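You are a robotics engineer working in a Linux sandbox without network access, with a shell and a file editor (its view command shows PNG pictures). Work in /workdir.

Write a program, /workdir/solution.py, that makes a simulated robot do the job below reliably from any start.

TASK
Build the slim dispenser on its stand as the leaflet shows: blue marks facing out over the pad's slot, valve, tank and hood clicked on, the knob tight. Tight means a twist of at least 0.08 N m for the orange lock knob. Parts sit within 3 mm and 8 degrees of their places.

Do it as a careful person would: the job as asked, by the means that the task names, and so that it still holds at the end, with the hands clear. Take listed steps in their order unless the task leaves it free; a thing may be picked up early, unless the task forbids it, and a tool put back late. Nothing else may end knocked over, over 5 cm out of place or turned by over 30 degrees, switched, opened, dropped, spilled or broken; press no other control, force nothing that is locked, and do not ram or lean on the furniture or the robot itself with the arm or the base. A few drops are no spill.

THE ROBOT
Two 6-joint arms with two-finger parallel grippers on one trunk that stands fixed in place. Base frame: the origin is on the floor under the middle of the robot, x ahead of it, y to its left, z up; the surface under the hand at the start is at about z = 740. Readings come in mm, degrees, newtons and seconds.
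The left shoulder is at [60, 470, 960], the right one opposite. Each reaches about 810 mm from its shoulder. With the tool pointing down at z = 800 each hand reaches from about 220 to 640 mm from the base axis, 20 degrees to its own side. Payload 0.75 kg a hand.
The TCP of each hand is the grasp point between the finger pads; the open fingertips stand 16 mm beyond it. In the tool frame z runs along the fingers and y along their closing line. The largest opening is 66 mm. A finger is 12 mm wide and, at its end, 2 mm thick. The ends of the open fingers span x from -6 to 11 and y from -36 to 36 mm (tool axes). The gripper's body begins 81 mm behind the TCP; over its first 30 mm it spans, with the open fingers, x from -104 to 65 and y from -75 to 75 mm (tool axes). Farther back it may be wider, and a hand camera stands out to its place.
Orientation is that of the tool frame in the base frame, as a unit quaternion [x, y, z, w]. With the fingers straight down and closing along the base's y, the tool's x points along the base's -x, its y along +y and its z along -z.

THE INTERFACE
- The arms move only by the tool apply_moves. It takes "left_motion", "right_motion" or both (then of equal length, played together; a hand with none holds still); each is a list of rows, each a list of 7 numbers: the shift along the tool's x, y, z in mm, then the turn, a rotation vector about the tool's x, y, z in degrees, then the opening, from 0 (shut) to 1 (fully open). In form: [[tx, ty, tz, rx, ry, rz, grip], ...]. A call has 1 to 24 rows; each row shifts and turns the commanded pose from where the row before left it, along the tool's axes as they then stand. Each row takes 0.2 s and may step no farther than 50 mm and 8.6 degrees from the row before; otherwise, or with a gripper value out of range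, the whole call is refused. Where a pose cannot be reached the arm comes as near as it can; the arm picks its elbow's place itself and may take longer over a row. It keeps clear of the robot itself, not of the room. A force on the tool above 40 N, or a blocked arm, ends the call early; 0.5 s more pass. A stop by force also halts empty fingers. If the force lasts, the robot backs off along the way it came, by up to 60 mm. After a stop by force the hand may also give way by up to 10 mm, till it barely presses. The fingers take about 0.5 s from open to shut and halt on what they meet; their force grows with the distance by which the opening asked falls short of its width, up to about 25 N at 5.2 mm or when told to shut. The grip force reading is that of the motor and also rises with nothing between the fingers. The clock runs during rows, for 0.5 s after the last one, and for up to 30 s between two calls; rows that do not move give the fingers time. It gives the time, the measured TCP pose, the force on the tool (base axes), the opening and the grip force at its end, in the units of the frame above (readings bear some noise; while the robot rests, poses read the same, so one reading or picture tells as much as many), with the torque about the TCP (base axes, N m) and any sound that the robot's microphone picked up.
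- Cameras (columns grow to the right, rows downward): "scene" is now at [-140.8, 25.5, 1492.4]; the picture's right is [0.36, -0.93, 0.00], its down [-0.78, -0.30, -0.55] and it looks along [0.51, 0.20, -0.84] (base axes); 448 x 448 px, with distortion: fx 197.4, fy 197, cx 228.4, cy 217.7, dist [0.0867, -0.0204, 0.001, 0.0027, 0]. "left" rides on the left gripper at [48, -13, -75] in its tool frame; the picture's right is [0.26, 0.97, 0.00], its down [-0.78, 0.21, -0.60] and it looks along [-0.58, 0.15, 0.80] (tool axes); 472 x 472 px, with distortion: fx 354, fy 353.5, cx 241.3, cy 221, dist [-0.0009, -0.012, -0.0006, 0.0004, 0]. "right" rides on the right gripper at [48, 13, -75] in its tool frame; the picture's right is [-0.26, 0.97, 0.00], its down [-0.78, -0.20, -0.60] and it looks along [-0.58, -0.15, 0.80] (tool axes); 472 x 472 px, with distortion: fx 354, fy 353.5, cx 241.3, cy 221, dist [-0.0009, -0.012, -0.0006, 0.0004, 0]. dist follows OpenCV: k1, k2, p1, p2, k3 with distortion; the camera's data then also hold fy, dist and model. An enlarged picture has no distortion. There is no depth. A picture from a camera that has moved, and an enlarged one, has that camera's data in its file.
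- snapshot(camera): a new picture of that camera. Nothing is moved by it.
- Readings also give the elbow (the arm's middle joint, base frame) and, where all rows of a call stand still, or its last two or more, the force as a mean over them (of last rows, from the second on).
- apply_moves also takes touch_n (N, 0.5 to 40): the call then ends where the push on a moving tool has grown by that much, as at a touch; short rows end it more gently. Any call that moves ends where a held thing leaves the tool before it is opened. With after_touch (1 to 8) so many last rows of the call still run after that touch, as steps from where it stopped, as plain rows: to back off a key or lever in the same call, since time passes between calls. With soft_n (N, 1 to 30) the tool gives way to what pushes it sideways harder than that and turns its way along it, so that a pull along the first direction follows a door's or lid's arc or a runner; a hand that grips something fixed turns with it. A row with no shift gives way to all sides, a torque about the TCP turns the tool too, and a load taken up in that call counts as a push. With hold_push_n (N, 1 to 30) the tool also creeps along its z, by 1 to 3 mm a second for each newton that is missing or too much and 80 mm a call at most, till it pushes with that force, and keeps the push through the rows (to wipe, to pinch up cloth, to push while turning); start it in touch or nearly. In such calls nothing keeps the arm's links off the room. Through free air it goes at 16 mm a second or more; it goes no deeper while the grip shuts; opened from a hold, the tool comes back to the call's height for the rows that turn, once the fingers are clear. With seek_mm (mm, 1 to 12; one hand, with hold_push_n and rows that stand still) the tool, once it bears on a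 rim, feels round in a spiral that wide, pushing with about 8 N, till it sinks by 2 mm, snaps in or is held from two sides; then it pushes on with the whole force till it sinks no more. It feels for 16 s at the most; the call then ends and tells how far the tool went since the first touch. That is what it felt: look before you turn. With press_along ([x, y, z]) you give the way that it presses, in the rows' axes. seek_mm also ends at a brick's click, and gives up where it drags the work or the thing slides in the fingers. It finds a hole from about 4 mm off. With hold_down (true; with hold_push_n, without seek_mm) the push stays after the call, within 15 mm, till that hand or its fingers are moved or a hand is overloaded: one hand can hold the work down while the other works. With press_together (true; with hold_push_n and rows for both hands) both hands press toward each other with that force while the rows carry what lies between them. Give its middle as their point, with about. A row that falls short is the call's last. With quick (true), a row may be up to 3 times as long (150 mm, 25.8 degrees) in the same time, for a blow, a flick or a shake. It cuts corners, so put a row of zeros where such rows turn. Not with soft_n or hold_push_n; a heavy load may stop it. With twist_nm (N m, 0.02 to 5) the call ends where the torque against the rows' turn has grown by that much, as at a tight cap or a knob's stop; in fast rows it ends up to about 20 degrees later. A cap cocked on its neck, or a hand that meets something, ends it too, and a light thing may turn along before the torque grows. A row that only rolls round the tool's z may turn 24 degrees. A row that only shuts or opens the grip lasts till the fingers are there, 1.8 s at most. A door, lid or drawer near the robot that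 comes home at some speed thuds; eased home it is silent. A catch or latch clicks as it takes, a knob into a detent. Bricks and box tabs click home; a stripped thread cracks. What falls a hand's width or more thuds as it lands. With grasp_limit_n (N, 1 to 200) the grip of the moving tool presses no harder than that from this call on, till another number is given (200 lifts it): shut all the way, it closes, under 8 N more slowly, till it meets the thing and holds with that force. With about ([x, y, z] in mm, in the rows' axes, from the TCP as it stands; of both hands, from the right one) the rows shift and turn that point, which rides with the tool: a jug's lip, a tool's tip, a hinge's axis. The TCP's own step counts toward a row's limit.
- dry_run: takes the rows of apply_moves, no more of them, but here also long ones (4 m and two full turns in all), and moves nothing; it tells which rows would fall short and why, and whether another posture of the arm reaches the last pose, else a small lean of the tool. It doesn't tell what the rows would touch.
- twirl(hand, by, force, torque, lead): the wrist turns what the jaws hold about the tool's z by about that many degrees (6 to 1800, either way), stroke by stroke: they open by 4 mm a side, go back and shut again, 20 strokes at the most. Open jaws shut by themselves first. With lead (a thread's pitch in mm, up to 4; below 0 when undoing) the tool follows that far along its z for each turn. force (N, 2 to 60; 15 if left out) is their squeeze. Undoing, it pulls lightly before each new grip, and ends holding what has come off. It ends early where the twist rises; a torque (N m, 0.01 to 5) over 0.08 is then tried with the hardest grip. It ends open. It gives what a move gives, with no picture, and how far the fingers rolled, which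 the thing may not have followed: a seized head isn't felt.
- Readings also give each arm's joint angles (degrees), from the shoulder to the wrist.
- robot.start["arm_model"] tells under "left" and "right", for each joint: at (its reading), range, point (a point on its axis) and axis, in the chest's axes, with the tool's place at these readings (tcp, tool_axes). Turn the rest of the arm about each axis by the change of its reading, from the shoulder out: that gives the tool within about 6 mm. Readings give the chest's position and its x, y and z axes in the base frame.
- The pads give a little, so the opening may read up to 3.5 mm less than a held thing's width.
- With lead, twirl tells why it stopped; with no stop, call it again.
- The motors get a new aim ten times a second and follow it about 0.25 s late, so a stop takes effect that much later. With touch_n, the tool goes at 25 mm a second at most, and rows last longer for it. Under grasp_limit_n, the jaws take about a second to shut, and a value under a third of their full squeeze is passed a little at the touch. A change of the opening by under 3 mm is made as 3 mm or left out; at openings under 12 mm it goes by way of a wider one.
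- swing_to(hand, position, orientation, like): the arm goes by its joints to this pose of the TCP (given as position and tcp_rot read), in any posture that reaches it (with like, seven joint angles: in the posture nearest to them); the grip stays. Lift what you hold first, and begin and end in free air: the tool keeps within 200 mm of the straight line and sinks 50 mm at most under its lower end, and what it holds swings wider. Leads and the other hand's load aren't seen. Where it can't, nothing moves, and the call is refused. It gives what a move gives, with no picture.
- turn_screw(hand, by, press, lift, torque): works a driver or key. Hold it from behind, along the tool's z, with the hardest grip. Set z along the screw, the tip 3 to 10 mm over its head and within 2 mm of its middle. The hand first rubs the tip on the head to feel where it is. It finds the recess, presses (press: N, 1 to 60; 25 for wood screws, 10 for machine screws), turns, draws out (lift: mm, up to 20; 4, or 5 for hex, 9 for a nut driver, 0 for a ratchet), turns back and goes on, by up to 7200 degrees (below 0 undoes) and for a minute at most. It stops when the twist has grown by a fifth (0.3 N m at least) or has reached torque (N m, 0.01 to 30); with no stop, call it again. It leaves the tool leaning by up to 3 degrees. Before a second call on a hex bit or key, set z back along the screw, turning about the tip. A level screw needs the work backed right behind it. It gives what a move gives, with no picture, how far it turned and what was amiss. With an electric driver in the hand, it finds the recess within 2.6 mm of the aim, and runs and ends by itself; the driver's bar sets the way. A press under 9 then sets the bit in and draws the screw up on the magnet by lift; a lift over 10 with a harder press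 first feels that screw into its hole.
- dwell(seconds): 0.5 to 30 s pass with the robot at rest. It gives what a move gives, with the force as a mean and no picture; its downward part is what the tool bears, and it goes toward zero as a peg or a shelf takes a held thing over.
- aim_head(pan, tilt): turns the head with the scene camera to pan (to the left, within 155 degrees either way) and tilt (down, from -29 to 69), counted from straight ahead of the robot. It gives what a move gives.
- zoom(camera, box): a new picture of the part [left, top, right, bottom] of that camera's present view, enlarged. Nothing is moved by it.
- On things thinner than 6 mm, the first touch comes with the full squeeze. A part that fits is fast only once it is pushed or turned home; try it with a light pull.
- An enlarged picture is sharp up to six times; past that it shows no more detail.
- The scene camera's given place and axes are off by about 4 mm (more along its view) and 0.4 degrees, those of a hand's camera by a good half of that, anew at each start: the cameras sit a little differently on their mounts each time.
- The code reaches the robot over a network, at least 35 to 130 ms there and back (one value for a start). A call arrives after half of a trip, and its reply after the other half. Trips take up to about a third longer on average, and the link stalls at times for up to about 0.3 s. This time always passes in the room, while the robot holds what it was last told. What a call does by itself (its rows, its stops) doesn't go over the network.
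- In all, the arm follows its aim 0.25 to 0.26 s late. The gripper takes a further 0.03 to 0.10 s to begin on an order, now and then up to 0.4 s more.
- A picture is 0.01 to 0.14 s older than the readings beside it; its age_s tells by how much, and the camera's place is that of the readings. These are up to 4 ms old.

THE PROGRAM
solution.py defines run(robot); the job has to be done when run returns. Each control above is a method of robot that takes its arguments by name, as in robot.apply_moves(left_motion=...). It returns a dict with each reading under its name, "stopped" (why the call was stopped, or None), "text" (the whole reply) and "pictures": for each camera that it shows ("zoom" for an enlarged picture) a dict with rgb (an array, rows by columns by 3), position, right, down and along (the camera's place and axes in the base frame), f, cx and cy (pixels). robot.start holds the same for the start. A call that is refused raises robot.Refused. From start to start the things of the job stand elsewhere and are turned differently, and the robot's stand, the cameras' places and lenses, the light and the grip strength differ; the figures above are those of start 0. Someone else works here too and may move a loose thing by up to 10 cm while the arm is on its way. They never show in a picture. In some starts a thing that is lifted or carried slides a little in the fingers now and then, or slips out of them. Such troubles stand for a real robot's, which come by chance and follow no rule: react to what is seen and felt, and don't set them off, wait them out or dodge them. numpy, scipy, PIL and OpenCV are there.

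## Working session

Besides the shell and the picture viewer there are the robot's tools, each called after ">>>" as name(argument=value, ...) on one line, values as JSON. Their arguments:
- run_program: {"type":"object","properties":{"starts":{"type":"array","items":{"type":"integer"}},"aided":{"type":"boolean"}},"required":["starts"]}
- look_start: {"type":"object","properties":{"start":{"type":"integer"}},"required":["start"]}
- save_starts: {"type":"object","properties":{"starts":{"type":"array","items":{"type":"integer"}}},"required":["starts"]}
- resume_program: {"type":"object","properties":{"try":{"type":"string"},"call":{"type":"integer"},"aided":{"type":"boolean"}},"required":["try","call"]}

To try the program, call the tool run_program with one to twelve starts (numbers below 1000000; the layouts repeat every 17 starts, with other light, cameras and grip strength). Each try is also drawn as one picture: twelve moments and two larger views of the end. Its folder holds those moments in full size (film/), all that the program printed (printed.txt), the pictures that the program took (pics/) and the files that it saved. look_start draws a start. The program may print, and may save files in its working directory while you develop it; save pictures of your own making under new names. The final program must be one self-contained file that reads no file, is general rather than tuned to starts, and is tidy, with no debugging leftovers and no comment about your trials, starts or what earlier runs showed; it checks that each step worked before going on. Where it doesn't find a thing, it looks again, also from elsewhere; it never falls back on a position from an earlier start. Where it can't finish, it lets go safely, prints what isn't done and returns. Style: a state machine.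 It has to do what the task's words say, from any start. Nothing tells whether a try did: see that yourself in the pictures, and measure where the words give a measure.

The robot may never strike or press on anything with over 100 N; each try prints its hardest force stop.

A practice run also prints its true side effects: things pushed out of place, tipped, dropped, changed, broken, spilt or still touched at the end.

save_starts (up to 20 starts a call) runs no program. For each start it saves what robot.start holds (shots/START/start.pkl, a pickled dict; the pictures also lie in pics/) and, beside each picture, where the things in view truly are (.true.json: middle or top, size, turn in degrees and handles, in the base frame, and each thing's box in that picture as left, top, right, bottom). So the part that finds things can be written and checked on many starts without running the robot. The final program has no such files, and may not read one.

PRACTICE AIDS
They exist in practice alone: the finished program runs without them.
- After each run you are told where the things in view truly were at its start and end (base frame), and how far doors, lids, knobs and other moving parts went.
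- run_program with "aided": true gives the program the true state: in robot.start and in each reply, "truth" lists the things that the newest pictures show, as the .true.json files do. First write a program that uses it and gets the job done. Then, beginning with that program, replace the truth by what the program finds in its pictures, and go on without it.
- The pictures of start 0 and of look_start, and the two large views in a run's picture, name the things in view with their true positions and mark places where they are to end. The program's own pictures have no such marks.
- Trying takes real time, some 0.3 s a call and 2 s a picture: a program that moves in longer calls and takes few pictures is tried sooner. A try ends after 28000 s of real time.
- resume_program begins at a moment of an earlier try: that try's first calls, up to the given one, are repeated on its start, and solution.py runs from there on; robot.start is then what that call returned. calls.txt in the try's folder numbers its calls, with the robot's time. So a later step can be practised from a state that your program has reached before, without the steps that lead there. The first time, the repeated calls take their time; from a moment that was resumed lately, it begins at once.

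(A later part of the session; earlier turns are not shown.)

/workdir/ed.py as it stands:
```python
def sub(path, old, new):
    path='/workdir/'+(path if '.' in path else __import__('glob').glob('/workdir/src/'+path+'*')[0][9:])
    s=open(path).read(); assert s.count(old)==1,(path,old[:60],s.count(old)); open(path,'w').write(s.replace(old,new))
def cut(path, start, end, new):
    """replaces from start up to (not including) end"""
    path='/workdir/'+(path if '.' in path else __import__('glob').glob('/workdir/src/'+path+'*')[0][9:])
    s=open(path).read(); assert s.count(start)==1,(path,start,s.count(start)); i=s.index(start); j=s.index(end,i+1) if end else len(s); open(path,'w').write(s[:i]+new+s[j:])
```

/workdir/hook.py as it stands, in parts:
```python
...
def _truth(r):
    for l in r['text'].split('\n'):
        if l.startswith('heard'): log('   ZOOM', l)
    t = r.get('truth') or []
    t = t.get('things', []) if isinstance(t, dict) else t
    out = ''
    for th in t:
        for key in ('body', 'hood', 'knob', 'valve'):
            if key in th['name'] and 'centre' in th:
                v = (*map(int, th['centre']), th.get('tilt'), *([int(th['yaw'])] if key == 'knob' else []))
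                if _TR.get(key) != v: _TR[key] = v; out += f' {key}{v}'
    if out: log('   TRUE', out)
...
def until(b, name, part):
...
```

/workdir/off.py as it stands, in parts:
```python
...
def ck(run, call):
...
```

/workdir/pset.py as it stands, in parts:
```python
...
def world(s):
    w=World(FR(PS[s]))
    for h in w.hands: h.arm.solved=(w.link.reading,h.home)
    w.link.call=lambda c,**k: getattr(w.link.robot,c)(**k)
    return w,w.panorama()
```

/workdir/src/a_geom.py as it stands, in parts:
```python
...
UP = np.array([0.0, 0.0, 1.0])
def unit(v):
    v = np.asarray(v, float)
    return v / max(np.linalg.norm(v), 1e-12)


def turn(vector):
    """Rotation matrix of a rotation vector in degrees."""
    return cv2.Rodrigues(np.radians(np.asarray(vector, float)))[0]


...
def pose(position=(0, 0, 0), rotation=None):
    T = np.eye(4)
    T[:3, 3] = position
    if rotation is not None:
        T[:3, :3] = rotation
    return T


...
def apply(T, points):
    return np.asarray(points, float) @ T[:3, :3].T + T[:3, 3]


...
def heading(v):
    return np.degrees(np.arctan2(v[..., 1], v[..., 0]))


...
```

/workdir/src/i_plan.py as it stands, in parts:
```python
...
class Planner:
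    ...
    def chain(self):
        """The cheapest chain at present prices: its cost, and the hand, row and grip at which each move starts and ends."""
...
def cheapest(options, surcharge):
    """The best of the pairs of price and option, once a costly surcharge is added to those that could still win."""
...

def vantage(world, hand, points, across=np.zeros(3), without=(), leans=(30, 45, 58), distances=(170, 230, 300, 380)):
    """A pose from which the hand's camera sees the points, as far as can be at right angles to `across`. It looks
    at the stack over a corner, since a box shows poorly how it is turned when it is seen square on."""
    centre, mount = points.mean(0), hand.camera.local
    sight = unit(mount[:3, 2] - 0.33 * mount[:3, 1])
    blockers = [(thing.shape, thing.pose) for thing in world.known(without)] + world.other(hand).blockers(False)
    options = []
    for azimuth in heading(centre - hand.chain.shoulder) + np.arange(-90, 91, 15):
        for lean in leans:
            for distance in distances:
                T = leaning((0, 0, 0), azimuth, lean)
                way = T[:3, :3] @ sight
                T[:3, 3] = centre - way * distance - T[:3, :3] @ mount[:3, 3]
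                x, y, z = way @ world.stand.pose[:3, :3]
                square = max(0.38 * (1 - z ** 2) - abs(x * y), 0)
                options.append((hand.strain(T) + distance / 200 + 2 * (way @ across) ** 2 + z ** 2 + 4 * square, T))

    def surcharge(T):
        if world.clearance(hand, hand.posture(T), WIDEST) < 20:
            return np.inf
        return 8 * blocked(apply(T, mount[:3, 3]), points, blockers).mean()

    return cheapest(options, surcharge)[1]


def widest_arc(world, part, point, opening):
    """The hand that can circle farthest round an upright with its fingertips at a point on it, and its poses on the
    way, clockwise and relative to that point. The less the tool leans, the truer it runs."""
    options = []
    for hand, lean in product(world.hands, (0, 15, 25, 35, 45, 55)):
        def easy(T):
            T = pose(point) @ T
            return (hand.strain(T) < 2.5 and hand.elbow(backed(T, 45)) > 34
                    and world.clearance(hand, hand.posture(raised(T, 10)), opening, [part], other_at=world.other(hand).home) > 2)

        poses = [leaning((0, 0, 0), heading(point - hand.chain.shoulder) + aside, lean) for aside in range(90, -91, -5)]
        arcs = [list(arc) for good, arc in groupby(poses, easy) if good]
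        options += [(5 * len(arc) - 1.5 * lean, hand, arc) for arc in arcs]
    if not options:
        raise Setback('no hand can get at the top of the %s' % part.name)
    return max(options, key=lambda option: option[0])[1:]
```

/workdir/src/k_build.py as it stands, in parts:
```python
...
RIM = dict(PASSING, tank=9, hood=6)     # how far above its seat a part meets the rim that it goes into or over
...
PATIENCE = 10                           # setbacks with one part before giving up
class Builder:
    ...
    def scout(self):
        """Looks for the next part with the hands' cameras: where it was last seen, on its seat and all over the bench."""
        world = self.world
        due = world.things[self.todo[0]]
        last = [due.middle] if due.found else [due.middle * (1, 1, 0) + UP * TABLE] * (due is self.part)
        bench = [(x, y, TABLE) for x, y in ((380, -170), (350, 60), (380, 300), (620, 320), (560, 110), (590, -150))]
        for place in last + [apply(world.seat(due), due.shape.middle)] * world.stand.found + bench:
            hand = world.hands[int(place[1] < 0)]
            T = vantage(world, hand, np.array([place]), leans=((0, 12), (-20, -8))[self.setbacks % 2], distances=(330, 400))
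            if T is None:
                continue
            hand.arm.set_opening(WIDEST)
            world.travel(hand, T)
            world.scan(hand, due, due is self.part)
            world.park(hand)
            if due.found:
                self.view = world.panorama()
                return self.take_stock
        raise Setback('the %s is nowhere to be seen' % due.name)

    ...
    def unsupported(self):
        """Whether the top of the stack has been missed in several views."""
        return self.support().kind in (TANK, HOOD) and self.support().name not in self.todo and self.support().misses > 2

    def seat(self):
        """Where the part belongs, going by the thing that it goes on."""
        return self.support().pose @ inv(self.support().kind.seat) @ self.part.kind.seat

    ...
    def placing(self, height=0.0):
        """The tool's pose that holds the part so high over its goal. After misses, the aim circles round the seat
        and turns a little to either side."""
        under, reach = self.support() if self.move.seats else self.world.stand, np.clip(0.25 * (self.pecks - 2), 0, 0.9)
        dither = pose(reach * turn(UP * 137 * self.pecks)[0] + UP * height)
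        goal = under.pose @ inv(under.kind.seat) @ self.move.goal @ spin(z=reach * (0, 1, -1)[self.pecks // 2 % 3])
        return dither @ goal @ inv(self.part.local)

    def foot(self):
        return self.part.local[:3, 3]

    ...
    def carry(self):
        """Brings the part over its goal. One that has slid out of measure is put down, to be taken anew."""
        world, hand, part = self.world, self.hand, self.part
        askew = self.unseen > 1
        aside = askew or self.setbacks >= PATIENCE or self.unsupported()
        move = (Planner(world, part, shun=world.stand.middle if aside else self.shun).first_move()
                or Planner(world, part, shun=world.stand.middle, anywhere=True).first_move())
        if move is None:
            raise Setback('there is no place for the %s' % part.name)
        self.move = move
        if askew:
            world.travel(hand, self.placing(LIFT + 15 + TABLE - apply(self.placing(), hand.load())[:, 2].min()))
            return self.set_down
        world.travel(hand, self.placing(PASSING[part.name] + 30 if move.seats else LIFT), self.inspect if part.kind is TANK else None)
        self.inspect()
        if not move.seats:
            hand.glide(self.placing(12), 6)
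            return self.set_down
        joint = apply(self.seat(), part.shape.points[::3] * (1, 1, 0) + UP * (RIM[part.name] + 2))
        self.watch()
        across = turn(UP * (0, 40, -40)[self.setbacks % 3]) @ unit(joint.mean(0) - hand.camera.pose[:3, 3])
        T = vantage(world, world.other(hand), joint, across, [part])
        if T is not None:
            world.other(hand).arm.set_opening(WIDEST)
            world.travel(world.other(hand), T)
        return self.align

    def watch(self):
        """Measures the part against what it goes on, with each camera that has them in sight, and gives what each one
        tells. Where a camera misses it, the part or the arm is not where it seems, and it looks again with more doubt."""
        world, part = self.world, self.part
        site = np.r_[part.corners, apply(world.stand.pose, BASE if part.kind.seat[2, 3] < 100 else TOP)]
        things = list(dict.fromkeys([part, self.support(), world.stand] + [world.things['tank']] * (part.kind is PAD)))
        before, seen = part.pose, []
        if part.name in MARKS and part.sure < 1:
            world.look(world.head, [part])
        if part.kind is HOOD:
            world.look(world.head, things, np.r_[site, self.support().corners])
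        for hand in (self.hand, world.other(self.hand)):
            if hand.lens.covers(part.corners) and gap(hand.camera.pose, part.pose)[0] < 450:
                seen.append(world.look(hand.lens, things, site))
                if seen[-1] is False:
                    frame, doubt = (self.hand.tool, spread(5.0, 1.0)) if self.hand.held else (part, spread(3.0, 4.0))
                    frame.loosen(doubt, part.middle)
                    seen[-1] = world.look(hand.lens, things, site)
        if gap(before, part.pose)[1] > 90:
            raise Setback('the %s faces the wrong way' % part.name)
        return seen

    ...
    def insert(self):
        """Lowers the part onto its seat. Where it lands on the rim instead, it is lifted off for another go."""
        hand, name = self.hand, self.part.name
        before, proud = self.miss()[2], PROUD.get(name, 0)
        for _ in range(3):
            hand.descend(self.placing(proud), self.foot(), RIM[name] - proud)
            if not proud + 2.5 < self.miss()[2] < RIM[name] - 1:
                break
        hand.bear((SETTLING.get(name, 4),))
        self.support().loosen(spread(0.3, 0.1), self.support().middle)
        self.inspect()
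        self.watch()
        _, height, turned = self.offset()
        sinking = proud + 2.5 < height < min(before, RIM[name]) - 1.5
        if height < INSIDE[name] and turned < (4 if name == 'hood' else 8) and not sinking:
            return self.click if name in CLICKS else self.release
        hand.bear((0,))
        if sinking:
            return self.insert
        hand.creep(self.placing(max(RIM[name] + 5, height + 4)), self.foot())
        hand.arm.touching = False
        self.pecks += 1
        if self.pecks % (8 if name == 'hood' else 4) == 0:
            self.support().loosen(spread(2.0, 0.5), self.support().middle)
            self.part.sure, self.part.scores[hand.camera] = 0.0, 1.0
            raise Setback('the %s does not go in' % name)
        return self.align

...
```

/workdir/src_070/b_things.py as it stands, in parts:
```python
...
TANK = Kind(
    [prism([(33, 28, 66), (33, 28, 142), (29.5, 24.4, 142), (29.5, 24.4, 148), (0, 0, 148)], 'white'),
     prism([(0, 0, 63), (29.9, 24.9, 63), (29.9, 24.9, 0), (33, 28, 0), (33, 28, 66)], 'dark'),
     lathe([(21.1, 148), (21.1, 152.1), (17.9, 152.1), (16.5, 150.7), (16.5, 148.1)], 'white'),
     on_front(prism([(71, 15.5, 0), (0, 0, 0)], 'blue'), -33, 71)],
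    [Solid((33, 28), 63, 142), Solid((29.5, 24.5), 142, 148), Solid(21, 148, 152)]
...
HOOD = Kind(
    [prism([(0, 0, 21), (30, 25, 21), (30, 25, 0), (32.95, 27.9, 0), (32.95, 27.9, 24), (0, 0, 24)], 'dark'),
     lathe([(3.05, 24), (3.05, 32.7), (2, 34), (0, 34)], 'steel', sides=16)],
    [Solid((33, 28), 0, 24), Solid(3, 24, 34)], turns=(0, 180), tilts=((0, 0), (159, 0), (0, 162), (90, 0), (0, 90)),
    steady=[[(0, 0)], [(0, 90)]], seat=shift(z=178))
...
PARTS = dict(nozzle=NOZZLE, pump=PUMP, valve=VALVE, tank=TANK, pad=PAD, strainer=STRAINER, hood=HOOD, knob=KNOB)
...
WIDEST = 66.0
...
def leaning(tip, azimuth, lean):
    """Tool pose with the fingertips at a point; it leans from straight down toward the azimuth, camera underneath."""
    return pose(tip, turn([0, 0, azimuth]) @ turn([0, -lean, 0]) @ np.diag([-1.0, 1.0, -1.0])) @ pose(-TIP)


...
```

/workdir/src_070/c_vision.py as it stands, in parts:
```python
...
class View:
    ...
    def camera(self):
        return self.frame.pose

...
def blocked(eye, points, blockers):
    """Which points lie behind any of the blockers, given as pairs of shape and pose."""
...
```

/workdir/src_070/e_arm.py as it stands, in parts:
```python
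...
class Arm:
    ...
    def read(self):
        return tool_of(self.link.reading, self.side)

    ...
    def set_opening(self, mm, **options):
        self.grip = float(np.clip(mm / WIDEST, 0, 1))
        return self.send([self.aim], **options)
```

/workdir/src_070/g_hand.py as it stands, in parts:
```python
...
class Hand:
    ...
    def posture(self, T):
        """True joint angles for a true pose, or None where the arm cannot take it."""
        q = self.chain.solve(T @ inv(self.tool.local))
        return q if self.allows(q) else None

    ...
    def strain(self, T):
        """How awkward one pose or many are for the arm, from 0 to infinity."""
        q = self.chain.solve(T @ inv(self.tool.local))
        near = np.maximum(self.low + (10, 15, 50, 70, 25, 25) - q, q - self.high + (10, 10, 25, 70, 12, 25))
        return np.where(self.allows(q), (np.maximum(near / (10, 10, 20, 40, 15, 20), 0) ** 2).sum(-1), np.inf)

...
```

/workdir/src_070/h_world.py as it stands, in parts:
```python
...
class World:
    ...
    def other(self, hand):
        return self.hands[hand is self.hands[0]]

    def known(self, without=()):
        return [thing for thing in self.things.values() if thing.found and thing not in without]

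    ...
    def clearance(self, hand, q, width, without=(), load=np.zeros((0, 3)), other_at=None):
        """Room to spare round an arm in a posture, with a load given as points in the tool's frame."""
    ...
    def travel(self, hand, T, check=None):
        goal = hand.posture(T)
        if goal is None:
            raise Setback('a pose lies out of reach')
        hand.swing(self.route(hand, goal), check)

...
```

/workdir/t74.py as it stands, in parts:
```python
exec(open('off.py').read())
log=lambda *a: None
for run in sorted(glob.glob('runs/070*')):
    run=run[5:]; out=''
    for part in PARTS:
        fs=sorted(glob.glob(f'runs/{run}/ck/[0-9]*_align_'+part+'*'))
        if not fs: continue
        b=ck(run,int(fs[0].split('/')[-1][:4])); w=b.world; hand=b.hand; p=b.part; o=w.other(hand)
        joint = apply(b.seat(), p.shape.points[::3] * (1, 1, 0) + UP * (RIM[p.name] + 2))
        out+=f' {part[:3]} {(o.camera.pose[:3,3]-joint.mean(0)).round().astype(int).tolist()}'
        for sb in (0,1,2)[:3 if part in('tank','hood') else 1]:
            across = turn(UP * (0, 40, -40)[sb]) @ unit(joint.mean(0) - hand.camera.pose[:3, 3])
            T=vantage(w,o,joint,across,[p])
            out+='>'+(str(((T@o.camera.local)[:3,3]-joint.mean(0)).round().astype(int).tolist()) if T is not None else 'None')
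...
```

```bash
cd /workdir && cat > e1.py <<'E'
from ed import *
sub('i', '''    """A pose from which the hand's camera sees the points, as far as can be at right angles to `across`. It looks
    at the stack over a corner, since a box shows poorly how it is turned when it is seen square on."""''',
'''    """A pose from which the hand's camera sees the points, as far as can be at right angles to `across`. A box shows
    poorly how it is turned when it is seen square on, so one that stands in the frame `box` is seen over a corner."""''')
sub('i', '''                x, y, z = way @ world.stand.pose[:3, :3]
                square = max(0.38 * (1 - z ** 2) - abs(x * y), 0)
                options.append((hand.strain(T) + distance / 200 + 2 * (way @ across) ** 2 + z ** 2 + 4 * square, T))
''', '''                square = 0 if box is None else max(0.38 * (1 - way[2] ** 2) - abs(np.prod(way @ box[:3, :2])), 0)
                options.append((hand.strain(T) + distance / 200 + 2 * (way @ across) ** 2 + way[2] ** 2 + 9 * square, T))
''')
sub('i', "without=(), leans=(30, 45, 58), distances=(170, 230, 300, 380)):", "without=(), box=None, leans=(30, 45, 58), distances=(170, 230, 300, 380)):")
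sub('k', "T = vantage(world, world.other(hand), joint, across, [part])", "T = vantage(world, world.other(hand), joint, across, [part], self.seat() if part.kind in (TANK, HOOD) else None)")
E
python e1.py; sed -i "s/for part in PARTS:/for part in ('tank','hood'):/; s/across,\[p\])/across,[p],b.seat())/" t74.py; python t74.py
```

```text
117  tan [3,-219,59]>[-106,-196,56]>[-106,-196,56]>[-106,-196,56] hoo [-74,-272,253]>[-141,-245,254]>[-200,-200,254]>[-141,-245,254]
118  tan [-15,158,41]>[-68,193,105]>[-68,193,105]>[-53,156,41] hoo [-70,-277,256]>[-140,-245,254]>[-199,-200,254]>[-140,-245,254]
119  tan [27,-221,53]>[-86,-206,56]>[-152,-63,41]>[-86,-206,56] hoo [-231,-162,253]>[-115,-258,254]>[-115,-258,254]>[-115,-258,254]
120  tan [-20,-219,54]>[-75,-210,56]>[-75,-210,56]>[-75,-210,56] hoo [-98,264,253]>[-96,265,254]>[-96,265,254]>[-96,265,254]
121  tan [-1,-219,54]>[-52,-198,105]>[79,-280,73]>[-52,-198,105] hoo [-204,-199,254]>[-202,-197,254]>[-202,-197,254]>[-202,-197,254]
122  tan [-14,160,42]>[-68,193,104]>[-68,193,104]>[-68,193,104] hoo [-101,-262,255]>[-101,-264,254]>[-101,-264,254]>[-101,-264,254]
123  tan [27,-221,52]>[-85,-206,56]>[-152,-63,41]>[-85,-206,56] hoo [-228,-165,252]>[-178,-220,254]>[-178,-220,254]>[-178,-220,254]
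124  tan [-14,157,41]>[-52,157,41]>[-52,157,41]>[-52,157,41] hoo [-95,268,250]>[-95,267,253]>[-95,267,253]>[-95,267,253]
125  tan [24,-215,55]>[-85,-206,56]>[-85,-206,56]>[-85,-206,56] hoo [-230,-167,254]>[-177,-220,254]>[-177,-220,254]>[-177,-220,254]
126  tan [-41,-216,53]>[-153,-61,42]>[-153,-61,42]>[-153,-61,42]
127  tan [-10,160,43]>[92,183,104]>[92,183,104]>[92,183,104] hoo [-118,-256,254]>[-115,-258,255]>[-228,-166,255]>[-115,-258,255]
128  tan [-11,159,43]>[-66,194,105]>[-66,194,105]>[-66,194,105] hoo [-72,-271,251]>[-71,-273,254]>[-244,-143,254]>[-140,-245,254]
```

```bash
cd /workdir && cat > e1.py <<'E'
from ed import *
cut('i', "def vantage(", "def widest_arc(", '''def vantage(world, hand, points, leans, distances, dislike=lambda way: 0, other_at=None):
    """A pose from which the hand's camera sees the points, at a price for each way of looking at them. It leaves room
    for the other arm, where that is and in the posture `other_at`."""
    centre, mount, other = points.mean(0), hand.camera.local, world.other(hand)
    sight = unit(mount[:3, 2] - 0.33 * mount[:3, 1])
    blockers = [(thing.shape, thing.pose) for thing in world.known([other.held])] + other.blockers(False)
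    options = []
    for aside, lean, distance in product(range(-90, 91, 15), leans, distances):
        T = leaning((0, 0, 0), heading(centre - hand.chain.shoulder) + aside, lean)
        way = T[:3, :3] @ sight
        T[:3, 3] = centre - way * distance - T[:3, :3] @ mount[:3, 3]
        options.append((hand.strain(T) + distance / 200 + way[2] ** 2 + dislike(way), T))

    def surcharge(T):
        if any(world.clearance(hand, hand.posture(T), WIDEST, other_at=q) < room for q, room in ((other.q, 20), (other_at, 8))):
            return np.inf
        return 8 * blocked(apply(T, mount[:3, 3]), points, blockers).mean()

    return cheapest(options, surcharge)[1]


''')
cut('k', "        joint = apply(self.seat(), part.shape.points", "    def watch(self):", '''        self.watch()
        T = self.outlook()
        if T is not None:
            world.other(hand).arm.set_opening(WIDEST)
            world.travel(world.other(hand), T)
        return self.align

    def outlook(self):
        """A pose from which the other hand sees the part go on, across the first one's line of sight. A box is seen
        over a corner, since square on it shows poorly how it is turned."""
        hand, part, seat = self.hand, self.part, self.seat()
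        joint = apply(seat, part.shape.points[::3] * (1, 1, 0) + UP * (RIM[part.name] + 2))
        across = turn(UP * (0, 40, -40)[self.setbacks % 3]) @ unit(joint.mean(0) - hand.camera.pose[:3, 3])

        def dislike(way):
            square = max(0.38 * (1 - way[2] ** 2) - abs(np.prod(way @ seat[:3, :2])), 0)
            return 2 * (way @ across) ** 2 + 9 * square * (part.kind in (TANK, HOOD))

        return vantage(self.world, self.world.other(hand), joint, (30, 45, 58), (170, 230, 300, 380), dislike, hand.posture(self.placing()))

''')
sub('k', "T = vantage(world, hand, np.array([place]), leans=((0, 12), (-20, -8))[self.setbacks % 2], distances=(330, 400))", "T = vantage(world, hand, np.array([place]), ((0, 12), (-20, -8))[self.setbacks % 2], (330, 400))")
E
python e1.py; cat > t74.py <<'E'
exec(open('off.py').read())
log=lambda *a: None
for run in sorted(glob.glob('runs/070*')):
    run=run[5:]; out=''
    for part in PARTS:
        fs=sorted(glob.glob(f'runs/{run}/ck/[0-9]*_align_'+part+'*'))
        if not fs: continue
        b=ck(run,int(fs[0].split('/')[-1][:4])); w=b.world; hand=b.hand; p=b.part; o=w.other(hand)
        c=apply(b.seat(),UP*(RIM[p.name] + 2))
        old=(o.camera.pose[:3,3]-c); s=''
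        for sb in (0,1,2)[:3 if part in('tank',) else 1]:
            b.setbacks=sb; T=b.outlook()
            new=(T@o.camera.local)[:3,3]-c if T is not None else old*0
            if np.linalg.norm(new-old)>20: s+='>'+str(new.round().astype(int).tolist())
        if s: out+=f' {part[:3]} {old.round().astype(int).tolist()}{s} c{w.clearance(o,o.q,WIDEST,[p],other_at=hand.posture(b.placing())):.0f}'
    print(run[-3:],out.replace(', ',','))
E
python t74.py
```

```text
117  tan [3,-219,59]>[-106,-197,56]>[-106,-197,56]>[-106,-197,56] c27 hoo [-74,-273,253]>[-142,-246,254] c50
118  tan [-15,158,41]>[-68,193,105]>[-68,193,105]>[-54,156,41] c47 hoo [-71,-278,256]>[-141,-246,254] c50
119  tan [26,-221,53]>[-86,-206,56]>[-86,-206,56]>[-86,-206,56] c30 hoo [-231,-163,253]>[-115,-259,254] c50
120  tan [-21,-219,54]>[-76,-210,56]>[-76,-210,56]>[-76,-210,56] c17
121  tan [-1,-219,54]>[79,-280,73]>[79,-280,73]>[-68,-259,137] c19
122  tan [-15,160,42]>[-68,193,104]>[-68,193,104]>[-68,193,104] c43
123  tan [27,-221,52]>[-86,-206,56]>[-86,-206,56]>[-86,-206,56] c28 hoo [-229,-166,252]>[-178,-221,254] c50
124  pum [-76,207,54]>[-66,194,104] c44 tan [-15,157,41]>[-52,156,41]>[-52,156,41]>[-52,156,41] c40
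125  pum [-193,-73,106]>[-206,-85,56] c26 tan [23,-215,55]>[-86,-206,56]>[-86,-206,56]>[-86,-206,56] c29 hoo [-230,-168,254]>[-177,-221,254] c50
126  tan [-41,-217,53]>[-89,-205,56]>[-208,-83,56]>[-89,-205,56] c18
127  tan [-10,160,43]>[91,183,104]>[91,183,104]>[91,183,104] c45
128  tan [-12,158,43]>[-66,193,105]>[-66,193,105]>[-66,193,105] c39
```

```bash
cd /workdir && grep -n "no place" -B12 runs/070_start126/log.txt | cut -c1-190 | sed 's/  */ /g' | head -24;  grep -n "^LET_GO" -A14 runs/070_start126/log.txt | cut -c1-130 | sed 's/  */ /g'; sed -n '/^class Kind/,/^def /p' src/b_things.py | head -50
```

```text
1631- 409 True stand s=0.79 p=1.00 v=0.52 d=[-0.3 -0. -0.1 0. 0.2 0. ] 
1632- t996 l4 at[444.6 125.7 915.9] lag[-3.1 1.7 4.7 -0.5 -0.6 -0. ] F[-0.3 0.3 -0.7] w55.3 
1633- t998 l2 at[446.1 128. 919.4] lag[-2.1 4.8 8.3 -0.4 -0.7 -0.1] F[ 1.3 -3.5 -2.5] w55.3 
1634-SETBACK the tank does not go in
1635-RECOVER cpu244 #946
1636- t1003 r24 at[ 317.2 -415.6 1047. ] lag[ 0.3 -0.7 0.8 -1.6 0.1 -0.7] F[2.4 1.1 1.1] w65.9 
1637- t1004 r3 at[ 293. -463.8 1054.8] lag[ 0.4 0.5 1.3 -1.7 0.1 -0.7] F[ 2.4 -1.2 1. ] w65.9 
1638-LIFT cpu244 #948
1639- t1007 l10 at[445.7 128.8 985.6] lag[-3.6 -0.9 12.7 -1.1 -1.2 -0.2] F[ 0.1 0.6 -3.3] w55.3 
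1640- TRUE body(465, 142, 936, 3)
1641- 410 True tank s=0.66 p=0.59 v=0.45 d=[-0.1 0.1 -0.1 0.1 0. 0. ] (rematched) seat[-3. -0.8 85.6] [-1.6 1.7 -1.9] inhand[ 0.2 0.2 -0.1] [-0.4 7.1 -0. ]
1642-CARRY cpu247 #950
1643:SETBACK there is no place for the tank
1644-RECOVER cpu250 #950
1645-LIFT cpu250 #950
1646- TRUE body(465, 141, 938, 4)
1647- 411 True tank s=0.67 p=0.64 v=0.45 d=[-0.1 0. -0. -0. 0.1 0. ] seat[-3.2 -0.8 85.6] [-1.6 1.7 -1.9] inhand[ 0.2 0.2 -0.1] [-0.5 7.1 -0.1]
1648-CARRY cpu250 #951
1649:SETBACK there is no place for the tank
1650-RECOVER cpu254 #951
1651-LIFT cpu254 #951
1652- TRUE body(466, 141, 939, 4)
1653- 412 True tank s=0.67 p=0.64 v=0.46 d=[ 0. 0. -0. 0. -0. -0.] seat[-3.1 -0.7 85.6] [-1.5 1.7 -1.9] inhand[ 0.2 0.2 -0.1] [-0.5 7.1 -0. ]
1654-CARRY cpu254 #952
1673:LET_GO cpu266 #955
1674- t1031 l2 at[445.2 128.8 980.5] lag[-4.7 2.1 -2.6 0.4 -0.5 -0.2] F[ 0. -0.7 0.8] w55.3 
1675- t1032 l2 at[445.2 128.6 975.4] lag[-4.7 2.3 -2.5 0.5 -0.6 -0.2] F[ 1.1 -0.7 0.5] w55.3 
1676- t1033 l2 at[445. 128.8 971. ] lag[-4.6 2.2 -3. 0.5 -0.5 -0.2] F[ 0. -1. 1.] w55.3 
1677- t1034 l2 at[445.2 128. 966.2] lag[-3.8 1.3 -0.9 0.1 -0.7 -0. ] F[-1.2 0.3 0.3] w55.3 
1678- t1035 l2 at[446. 130.9 961.2] lag[-1.6 4.4 -3.6 0.3 -0.4 0.2] F[ 0.5 -1.1 -0.1] w55.3 
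1679- t1036 l2 at[446.3 129.9 956.8] lag[-4.1 -3. 0.8 0.1 -0.8 -0.3] F[-0.3 2.6 -1. ] w55.3 
1680- t1037 l2 at[446.1 128.3 951.6] lag[-4.5 -2.8 1.4 -0.4 -0.9 -0.3] F[-0.7 1.9 -0.5] w55.3 
1681- t1038 l2 at[445.7 129. 945.9] lag[-6.5 0.4 -2.6 0.4 -0.5 -0.4] F[ 0. -0.4 0.5] w55.3 
1682- t1039 l2 at[445.2 129.5 941.1] lag[-6.2 -0.2 -2.7 0.4 -0.5 -0.5] F[-0.6 -0.1 0.5] w55.3 
1683- t1040 l2 at[445.3 128.9 936.4] lag[-5.5 0.5 -3.1 0.4 -0.5 -0.4] F[ 0.4 0. -0.3] w55.3 
1684- t1041 l2 at[444.9 129.3 931.2] lag[-5.2 -0.3 -2.8 0.4 -0.5 -0.4] F[ 0. -0.6 0. ] w55.3 
1685- t1042 l2 at[444.9 128.7 925.3] lag[-4.6 0.5 -2. 0.2 -0.6 -0.2] F[ 0.3 1. -0.3] w55.3 
1686- t1043 l2 at[445.5 127.8 920.6] lag[-2.1 4.1 -2.8 0.3 -0.3 0.2] F[-0.6 -0.6 -1.1] w55.3 
1687- t1044 l2 at[444.8 128.8 916.1] lag[-1.5 4.7 -2.9 0.4 -0.4 0.3] F[-0.8 -0.6 0.8] w55.3 
class Kind:
    """What a thing looks like and the room it takes. `turns` lists the turns about z that leave it the same
    (None: all of them) and `tilts` the ways it can come to lie: the first `usual` ones are the likeliest. `steady`
    lists the ways to put it down, each as the tilt at rest and then those from which it tips into that one.
    `seat` is its place in the stand's frame. `heart` and `size` tell where and how large the patch of its main paint is."""

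    def __init__(self, skins, solids, turns=(0,), tilts=((0, 0),), usual=1, steady=(), main=None, seat=np.eye(4)):
        self.skins, self.shape, self.solids, self.turns, self.seat = skins, Shape(skins), solids, turns, seat
        self.usual, self.main = usual, main or skins[0][1]
        faces = self.shape.paints == self.main
        self.heart = np.average(self.shape.middles[faces], axis=0, weights=self.shape.areas[faces])
        self.size = np.median(np.ptp(self.shape.quads[faces].reshape(-1, 3), axis=0))
        self.rests = [self.resting(tilt) for tilt in tilts]
        self.steady = [[self.resting(tilt) for tilt in way] for way in steady]
        self.surface = np.concatenate([solid.surface(8.0) for solid in solids])

    def yaws(self, step):
        """The turns about its z that look different, so many degrees apart."""
        return range(0, 360 // len(self.turns) if self.turns else 1, step)

    def resting(self, tilt):
        """Its pose over the point beneath its middle, when it lies on a level top with that tilt."""
        T = spin(x=tilt[0]) @ spin(y=tilt[1])
        return shift(*-apply(T, self.shape.middle)[:2], -apply(T, self.shape.points)[:, 2].min()) @ T


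def dot(radius, z, paint, at=(0, 0)):
```

```bash
cd /workdir && cat > e1.py <<'E'
from ed import *
sub('k', "        aside = askew or self.setbacks >= PATIENCE or self.unsupported()\n", "        aside = askew or self.setbacks >= PATIENCE or self.pecks >= 3 * self.round() or self.unsupported()\n")
sub('k', '''        """Brings the part over its goal. One that has slid out of measure is put down, to be taken anew."""''', '''        """Brings the part over its goal. One that has slid out of measure or will not go in is put down, to be taken anew."""''')
sub('k', "        if self.pecks % (8 if name == 'hood' else 4) == 0:", "        if self.pecks % self.round() == 0:")
sub('k', "    def foot(self):", '''    def round(self):
        """How many goes a part gets before it is lifted well off and measured afresh."""
        return 8 if self.part.kind is HOOD else 4

    def foot(self):''')
sub('hook.py', "*([int(th['yaw'])] if key == 'knob' else []))", "*([int(th['yaw'])] if key != 'valve' else []))")
E
python e1.py; sed -i 's/self.round()/self.goes()/g; s/def round(self)/def goes(self)/' src/k_build.py; cat > x7.py <<'E'
RESUME=('070_start126',274)
def main(b): until(b,'plan','pad')
E
./mk.sh x7.py; ./st.sh 070_start125; ./sm.sh 070_start125 "APPROACH hood" "APPROACH knob" | grep -v "^ALIGN\|TRUE" | head -60
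```

```text
runs/070_start125: A nozzle L 24 25 0.0;=> L 24.2 25 0.0;A pump L 28 25 0.1;=> L 28.1 25 0.0;A valve R 22 35 0.7;=> R 22.0 36 0.7;A tank L 59 20 9.6 aside;v L 60.1 20 7.2 aside;A tank L 56 25 0.0;=> L 57.0 25 0.0;=> L 57.0 25 0.0;A pad L 46 45 2.8;=> L 46.5 45 1.3;A strainer R 40.6 45 1.3;=> R 40.9 45 0.7;A hood L 56 0 2.1;=> L 56.4 0 1.7;SETBACK the hood is not on its;RECOVER;A hood L 56 32 0.1;=> L 56.4 31 0.0;=> L 56.4 31 0.0;=> L 56.4 31 0.0;=> L 56.4 31 0.0;=> L 56.4 31 0.0;=> L 56.4 31 0.0;=> L 56.4 31 0.0;=> L 56.4 31 0.0;SETBACK the hood does not go in;RECOVER;=> L 56.4 27 0.0;=> L 56.4 27 0.0;=> L 56.4 27 0.0;=> L 56.4 27 0.0;=> L 56.4 27 0.0;=> L 56.4 27 0.0;=> L 56.4 27 0.0;=> L 56.4 27 0.0;SETBACK the hood does not go in;RECOVER;=> L 56.4 30 0.0;=> L 56.4 30 0.0;=> L 56.4 30 0.0;=> L 56.4 30 0.0;=> L 56.4 30 0.0;=> L 56.4 30 0.0;=> L 56.4 30 0.0;=> L 56.4 30 0.0;SETBACK the hood does not go in;RECOVER;=> L 56.4 32 0.0;=> L 56.4 32 0.0;=> L 56.4 32 0.0;=> L 56.4 32 0.0;=> L 56.4 32 0.0;A knob L 26.6 25 0.1;=> L 27.3 25 0.0;
APPROACH hood left 56 0 2.1 seat #444
GRASP #447
LIFT #456
CARRY #458
INSERT hood [ 0.5 10.   0.6] 2 #484
CLICK hood [2.6 2.9 2.8] 2 #496
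RELEASE hood [2.7 1.9 3.3] 2 #500
VERIFY hood [2.7 1.9 3.3] 2 #502
SETBACK the hood is not on its seat
RECOVER #505
SURVEY #505
PLAN #514
APPROACH hood left 56 32 0.1 seat #514
GRASP #517
LIFT #526
CARRY #528
INSERT hood [0.4 6.3 0.2] 2 #563
INSERT hood [ 0.1 10.2  0.2] 2 #584
INSERT hood [0.4 9.1 0.8] 2 #604
INSERT hood [0.5 7.5 0.4] 2 #628
INSERT hood [ 0.7 12.   0.5] 2 #645
INSERT hood [0.3 8.7 0.4] 2 #669
INSERT hood [0.9 9.4 0.4] 2 #692
INSERT hood [1.3 7.1 0.8] 2 #712
SETBACK the hood does not go in
RECOVER #721
LIFT #722
CARRY #724
INSERT hood [ 1.3 11.   1.1] 2 #752
INSERT hood [ 1.  11.6  0.7] 2 #770
INSERT hood [1.  9.5 1. ] 2 #792
INSERT hood [0.9 8.6 1.9] 2 #811
INSERT hood [1.  9.1 0.3] 2 #833
  t877 l4 at[414.9  98.1 938.2] heard: pop HOOD -0.70 1.46 2.90 -0.37
  t878 l3 at[416.1  95.3 949. ] heard: snap HOOD 0.71 -1.18 13.82 0.33
INSERT hood [ 1.2 11.6  0.2] 2 #856
INSERT hood [0.5 9.3 0.7] 2 #874
INSERT hood [1.2 9.2 1. ] 2 #892
SETBACK the hood does not go in
RECOVER #903
LIFT #904
CARRY #906
INSERT hood [0.8 9.5 0.8] 2 #931
INSERT hood [0.5 8.2 0.8] 2 #951
INSERT hood [0.5 8.9 1.2] 2 #968
INSERT hood [1.1 7.6 1.5] 2 #987
INSERT hood [0.7 7.8 0.3] 2 #1011
INSERT hood [0.8 9.7 0.4] 2 #1029
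INSERT hood [ 1.2 10.1  0.4] 2 #1047
INSERT hood [0.8 9.8 0.3] 2 #1069
SETBACK the hood does not go in
RECOVER #1080
LIFT #1081
CARRY #1083
INSERT hood [1.5 9.8 0.8] 2 #1108
INSERT hood [1.  9.  0.4] 2 #1127
INSERT hood [ 0.7 10.1  0.7] 2 #1144
INSERT hood [ 1.1 11.6  0.3] 2 #1168
INSERT hood [1.1 9.7 0.5] 2 #1186
CLICK hood [0.6 1.2 1.9] 2 #1200
```

>>> resume_program(try="070_start126", call=274, aided=true)

```text
start 126: the program ran to its end; ended at 420 s after 55 calls; force stops 0; side effects: none; picture: runs/071_start126/film.png
truly, at the start (base frame, mm): white nozzle middle [455.0, -85.0, 760.0], turned 122.0 degrees; blue pump middle [375.0, -50.0, 784.0], turned -90.0 degrees; grey push pad middle [485.0, -5.0, 775.0], turned -90.0 degrees; yellow strainer middle [508.0, 449.0, 758.0], turned -174.0 degrees; red valve middle [375.0, -100.0, 776.0], turned -90.0 degrees; dispenser tank body middle [367.0, 116.0, 768.0], turned -81.0 degrees; tank hood middle [349.0, 324.0, 757.0], turned -92.0 degrees; orange lock knob middle [290.0, 260.0, 747.0], turned -54.0 degrees; dispenser leaflet middle [657.0, 171.0, 873.0], turned -92.0 degrees
truly, at the end (base frame, mm): white nozzle middle [470.0, 140.0, 782.0], turned 79.0 degrees; blue pump middle [471.0, 139.0, 812.0], turned -132.0 degrees; grey push pad middle [485.0, -5.0, 775.0], turned -90.0 degrees; yellow strainer middle [508.0, 449.0, 758.0], turned -174.0 degrees; dispenser tank body middle [470.0, 140.0, 852.0], turned -90.0 degrees; tank hood middle [349.0, 324.0, 757.0], turned -92.0 degrees; orange lock knob middle [290.0, 260.0, 747.0], turned -54.0 degrees; blue cartridge middle [450.0, 620.0, 772.0], turned -90.0 degrees; chrome push cap middle [490.0, 790.0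, 861.0], turned -90.0 degrees
truly, parts that move: light switch rocker turns from -7 (shut) to 7 (open) degrees: 7 at the start, 7 to 7 on the way, 7 at the end
catches 2 twists [] strokes 0 0
```

```bash
cd /workdir && cat hp.py; awk '/^INSERT hood.*#563/{f=1} f{print} /^INSERT hood.*#628/{exit}' runs/070_start125/log.txt | sed 's/  */ /g; s/ at\[[^]]*\]//; s/ w55.[0-9]//; s/inhand.*//; s/p=.*v=/v=/' | cut -c1-130 | head -90
```

```text
"""hp.py RUN: where the hood landed at each peck"""
import sys,glob,re,numpy as np
np.set_printoptions(suppress=True,precision=1)
for r in sorted(glob.glob('runs/'+sys.argv[1]+'*')):
    print(r); ins=False; hood=tank=None; tr=''
    for l in open(r+'/log.txt'):
        if re.match('[A-Z]',l):
            if ins and hood is not None: print('  ',(hood-tank)[:3],'rot',(hood-tank)[3:5],round(((hood-tank)[5]+90)%180-90,1),tr,l.split()[0])
            ins=l.startswith('INSERT hood')
        m=re.search(r'(hood|tank) .*seat\[(.*?)\] \[(.*?)\]',l)
        if m:
            v=np.array(list(map(float,(m[2]+' '+m[3]).split())))
            if m[1]=='hood':
                if abs(v[5])>170:
                    from scipy.spatial.transform import Rotation as R
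                    v[3:]=(R.from_rotvec(v[3:],degrees=True)*R.from_rotvec([0,0,180],degrees=True)).as_rotvec(degrees=True)
                hood=v
            else: tank=v
        m=re.search(r'TRUE.*hood(\(.*?\))',l)
        if m: tr=m[1]
INSERT hood [0.4 6.3 0.2] 2 cpu162 #563
 t658 l1 lag[-0.5 2.3 0.3 -0.4 -0. -0.1] F[ 0.2 -1.8 5.6] w54.9 HOOD 0.59 -0.16 5.96 -0.24
 t659 l1 lag[-0.8 2.6 -1.5 -0.3 -0. -0.1] F[-0.4 -0.7 6. ] w54.9 HOOD 0.67 -0.20 5.93 -0.27
 t660 l1 lag[-1.1 3. -2.6 -0.1 0.1 0.2] F[ 0. -2.8 6.2] w54.9 HOOD 0.57 -0.32 6.02 -0.56
 t661 l4 lag[ -5.8 2.1 -11.8 0.6 1.4 -0.2] F[0.9 0. 9.7] w54.9 HOOD -0.16 0.60 5.21 -0.17
 TRUE hood(420, 91, 941, 1)
 230 True hood s=0.73 v=0.99 d=[-0.1 -0. 0.1 -0.2 0.1 -0.1] seat[-0.2 0.8 4.7] [-0.6 -0. -0.4] 
 231 True stand s=0.74 v=0.46 d=[-0. -0. 0. -0. 0.2 0. ] 
 231 True tank s=0.83 v=0.38 d=[ 0.2 0.1 0.1 -0.2 0.3 0. ] seat[ 0.5 -0.2 -0.5] [-0.2 -0.1 -0.2]
 231 None hood seat[-0.2 0.8 4.7] [-0.6 -0. -0.4] 
 232 True hood s=0.73 v=0.99 d=[ 0. -0. 0. 0. 0. -0.] seat[-0.2 0.8 4.7] [-0.6 0. -0.4] 
 232 True tank s=0.81 v=0.10 d=[ 0.9 0.5 0.7 -0.2 1. -0.2] seat[ 0.8 -0.1 -0. ] [-0.3 0.1 -0.2]
 232 None stand 
 233 True hood s=0.79 v=0.72 d=[0.3 1. 1.3 0. 0. 0.2] seat[-0.7 0.7 4.9] [-0.7 -0. -0.3] 
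 233 True tank s=0.62 v=0.20 d=[-0.8 -0.5 -0. 0.4 -0.4 -0.1] seat[ 0.6 -0.1 0.1] [-0.2 0.1 -0.2]
 233 None stand 
 t665 l4 lag[-1.8 -1.5 4.6 -0.7 -0.2 -0.2] F[ 0.9 1.1 -1.7] w54.9 HOOD -1.51 1.06 4.79 -0.04
 t666 l2 lag[-1.9 -3. 3.3 -0.5 -0.1 -0.6] F[-2.4 3.6 -1.2] w54.9 HOOD 0.38 -0.59 11.86 0.48
ALIGN hood left 56.4 31 0.0 seat cpu164 #573
 TRUE hood(421, 90, 948, 1)
 234 True stand s=0.75 v=0.47 d=[-0.1 0. -0.1 -0. 0.1 -0. ] 
 234 True tank s=0.80 v=0.46 d=[-0.3 -0.1 -0.5 -0.1 -0.5 0. ] seat[ 0.5 -0.2 -0.2] [-0.3 -0. -0.2]
 234 True hood s=0.82 v=0.16 d=[-0. 0.2 0. -0. -0. -0. ] seat[ 1. -0. 11.8] [-1.1 -0.2 0.3] 
 235 True hood s=0.72 v=1.00 d=[-0.1 -0.1 -0.2 0. 0. -0. ] seat[ 1. -0. 11.8] [-1.1 -0.2 0.3] 
 235 True tank s=0.59 v=0.11 d=[ 0.5 0.2 0.6 -0.1 0.5 0. ] seat[ 0.5 -0.2 -0.1] [-0.3 0. -0.2]
 235 None stand 
 236 True tank s=0.71 v=0.34 d=[-0.5 -0.1 -0.6 0.1 -0.3 -0.2] seat[ 0.5 -0.2 -0.2] [-0.3 0. -0.2]
 236 True hood s=0.78 v=0.73 d=[0.9 0.9 1.6 0.3 0.1 0.1] seat[ 0.7 0. 12.1] [-1.1 -0.1 0.4] 
 236 None stand 
 t669 l1 lag[-1.9 -3.3 1.6 -0.2 -0. -0.9] F[-1.6 2.9 -0.2] w54.9 HOOD -0.07 -0.01 13.60 0.32
 TRUE hood(421, 91, 949, 1)
 237 True stand s=0.74 v=0.48 d=[-0.1 0. -0. -0. 0.2 -0. ] 
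 237 True tank s=0.79 v=0.48 d=[-0.2 -0. -0.3 -0.1 -0.3 0. ] seat[ 0.6 -0.2 -0.4] [-0.3 -0. -0.2]
 237 True hood s=0.76 v=0.17 d=[ 0.1 0.1 0.1 -0.1 0.1 -0. ] seat[ 0.5 0.5 13.3] [-0.5 -0.1 0.1] 
 TRUE hood(421, 90, 949, 1)
 238 True hood s=0.63 v=1.00 d=[ 0. -0.1 -0.1 0.1 0.5 -0.1] seat[ 0.5 0.5 13.3] [-0.5 -0. 0.1] 
 238 True tank s=0.54 v=0.11 d=[-0.7 -0. -0.4 -0.1 -0.7 0.2] seat[ 0.6 -0.2 -0.4] [-0.3 -0. -0.2]
 238 None stand 
 239 True tank s=0.69 v=0.38 d=[-0.2 -0.1 -0.6 0. -0.3 -0.1] seat[ 0.6 -0.2 -0.4] [-0.3 -0.1 -0.2]
 239 True hood s=0.79 v=0.71 d=[-0. 0.6 0.2 0.2 0.1 0.2] seat[ 1.1 0.5 13.8] [-0.5 -0. 0.1] 
 239 None stand 
 t672 l2 lag[-4.2 -0.6 -0.1 -0.2 -0. -0.5] F[ 1.3 -0.8 0.9] w54.9 HOOD -0.09 -0.25 10.40 -0.10
 TRUE hood(420, 91, 944, 1)
 240 True stand s=0.76 v=0.46 d=[-0.1 0. -0.1 0. 0. -0. ] 
 240 True tank s=0.82 v=0.44 d=[-0.1 -0. -0.2 -0. -0.3 0. ] seat[ 0.6 -0.2 -0.5] [-0.3 -0.1 -0.2]
 240 None hood seat[0.3 0.3 9.9] [-0.4 -0. -0.3] 
 241 True hood s=0.73 v=0.99 d=[-0.3 -0.1 -0.2 -0. -0.1 -0.1] seat[0.3 0.3 9.9] [-0.4 -0. -0.3] 
 241 True tank s=0.60 v=0.15 d=[ 0.1 -0.3 -0.5 0.3 -0.6 -0.3] seat[ 0.7 -0.2 -0.5] [-0.3 -0.1 -0.2]
 241 None stand 
 242 True tank s=0.70 v=0.31 d=[-0.1 -0. -0.3 0. -0.1 -0.2] seat[ 0.7 -0.2 -0.6] [-0.3 -0.1 -0.2]
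 242 True hood s=0.72 v=0.70 d=[-0.5 0.7 -1.3 0.7 -0. -0.2] seat[0.4 0.5 9.6] [-0.2 0. -0.2] 
 242 None stand 
INSERT hood [ 0.1 10.2 0.2] 2 cpu168 #584
 t674 l1 lag[-4. -0.9 -1.6 -0. 0.1 -0.3] F[ 0.6 -0.8 0.6] w54.9 HOOD -0.35 0.23 7.23 -0.32
 t675 l1 lag[-4.1 -0.6 -4.7 -0. 0.4 -0.3] F[0.3 0.3 3.9] w54.9 HOOD 0.02 -0.35 6.79 -0.34
 t676 l1 lag[-4.7 -0. -6.1 0.1 0.6 -0.1] F[-1.4 0.1 8.2] w54.9 HOOD 0.46 -0.76 6.52 -0.49
 t676 l1 lag[-5.2 0.7 -6.2 0. 0.7 -0. ] F[-0.1 -0.5 8.3] w54.9 HOOD 0.48 -0.89 6.24 -0.61
 t678 l4 lag[ -6.1 2.5 -12.2 0.7 1.7 0. ] F[-0.2 -0.8 7.4] w54.9 HOOD 0.20 -0.45 6.16 -0.59
 TRUE hood(420, 90, 941, 1)
 243 True hood s=0.72 v=1.00 d=[-0.2 -0.1 -0.1 -0. 0.7 -0.1] seat[ 0.2 -0.1 5.5] [-0.4 0. -0.9] 
 244 True stand s=0.74 v=0.46 d=[-0.1 0.2 -0. -0.1 0.2 -0. ] 
 244 True tank s=0.84 v=0.37 d=[-0. 0.2 -0.1 -0.1 0.2 0.1] seat[ 0.7 -0.2 -0.6] [-0.3 -0.1 -0.2]
 244 None hood seat[ 0.2 -0.1 5.5] [-0.4 0. -0.9] 
 245 True hood s=0.73 v=1.00 d=[-0. -0. 0. -0. -0. -0.] seat[ 0.2 -0.1 5.5] [-0.4 0. -1. ] 
 245 True tank s=0.50 v=0.13 d=[-0.1 0.5 0.2 0. 0.2 -0.4] seat[ 0.6 -0.1 -0.4] [-0.3 -0.1 -0.3]
 245 None stand 
 246 True hood s=0.74 v=0.72 d=[ 0.1 0.5 0.5 0.1 -0.1 -0.2] seat[ 0.2 -0.2 5.6] [-0.5 -0.1 -0.9] 
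 246 True tank s=0.73 v=0.20 d=[-0.2 -0.2 -0.6 0.1 -0.2 -0.1] seat[ 0.6 -0.1 -0.6] [-0.3 -0.1 -0.3]
 246 None stand 
 t682 l4 lag[-1.7 -0.9 4.7 -1. -0.2 0. ] F[-0.3 -1.1 -0.4] w54.9 HOOD -0.29 -0.69 6.55 -0.81
 t683 l2 lag[-1.5 -2.9 7. -1.2 -0.4 -0.6] F[-1.8 1. -1.4] w54.9 HOOD -0.11 -0.52 12.11 -0.08
ALIGN hood left 56.4 31 0.0 seat cpu170 #595
 TRUE hood(421, 90, 947, 1)
 247 True stand s=0.76 v=0.49 d=[-0.1 -0.1 -0. 0.1 0.1 -0.1] 
 247 True tank s=0.82 v=0.44 d=[-0. -0.2 -0.1 -0. -0.3 0.1] seat[ 0.7 -0.1 -0.7] [-0.3 -0.1 -0.3]
 247 True hood s=0.84 v=0.16 d=[ 0.1 0.1 0.1 -0.1 0. -0. ] seat[ 0.2 0.2 11.4] [-0.1 0.1 -0.4] 
 248 True hood s=0.73 v=1.00 d=[-0.1 -0. -0.1 -0. -0.1 0. ] seat[ 0.2 0.2 11.4] [-0.1 0.1 -0.4] 
 248 True tank s=0.60 v=0.14 d=[-0.4 -0.3 -0.2 0.1 -0.3 0.3] seat[ 0.6 -0.2 -0.7] [-0.3 -0.2 -0.2]
 248 None stand 
 TRUE hood(421, 90, 948, 1)
 249 True tank s=0.72 v=0.34 d=[-0.2 -0.1 -0.1 -0. -0.1 -0. ] seat[ 0.6 -0.2 -0.7] [-0.3 -0.2 -0.2]
 249 True hood s=0.77 v=0.71 d=[-0.1 0.5 0.5 -0.1 0.1 0.1] seat[ 0.5 0.4 11.9] [-0.1 0.1 -0.4] 
 249 None stand 
 t686 l1 lag[-3. -0.3 7.8 -1.1 -0.5 -0.2] F[ 2.7 -3. 0.1] w54.9 HOOD -0.70 0.04 9.20 -0.58
 TRUE hood(420, 90, 943, 1)
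 250 True stand s=0.75 v=0.47 d=[-0. -0. 0. -0. 0.1 0. ] 
 250 True tank s=0.83 v=0.38 d=[ 0.1 -0. 0. -0.1 0.2 0.1] seat[ 0.6 -0.2 -0.7] [-0.3 -0.2 -0.2]
 250 None hood seat[-0.5 0.6 8.5] [-0.1 0.2 -0.8] 
 251 True hood s=0.73 v=1.00 d=[-0. -0. -0.1 -0. -0.1 -0. ] seat[-0.5 0.6 8.4] [-0.1 0.2 -0.8] 
 251 None tank s=0.44 v=0.13 d=[ 0.5 0.2 0.4 0.1 0.6 -0.4] seat[ 0.6 -0.2 -0.7] [-0.3 -0.2 -0.2]
```

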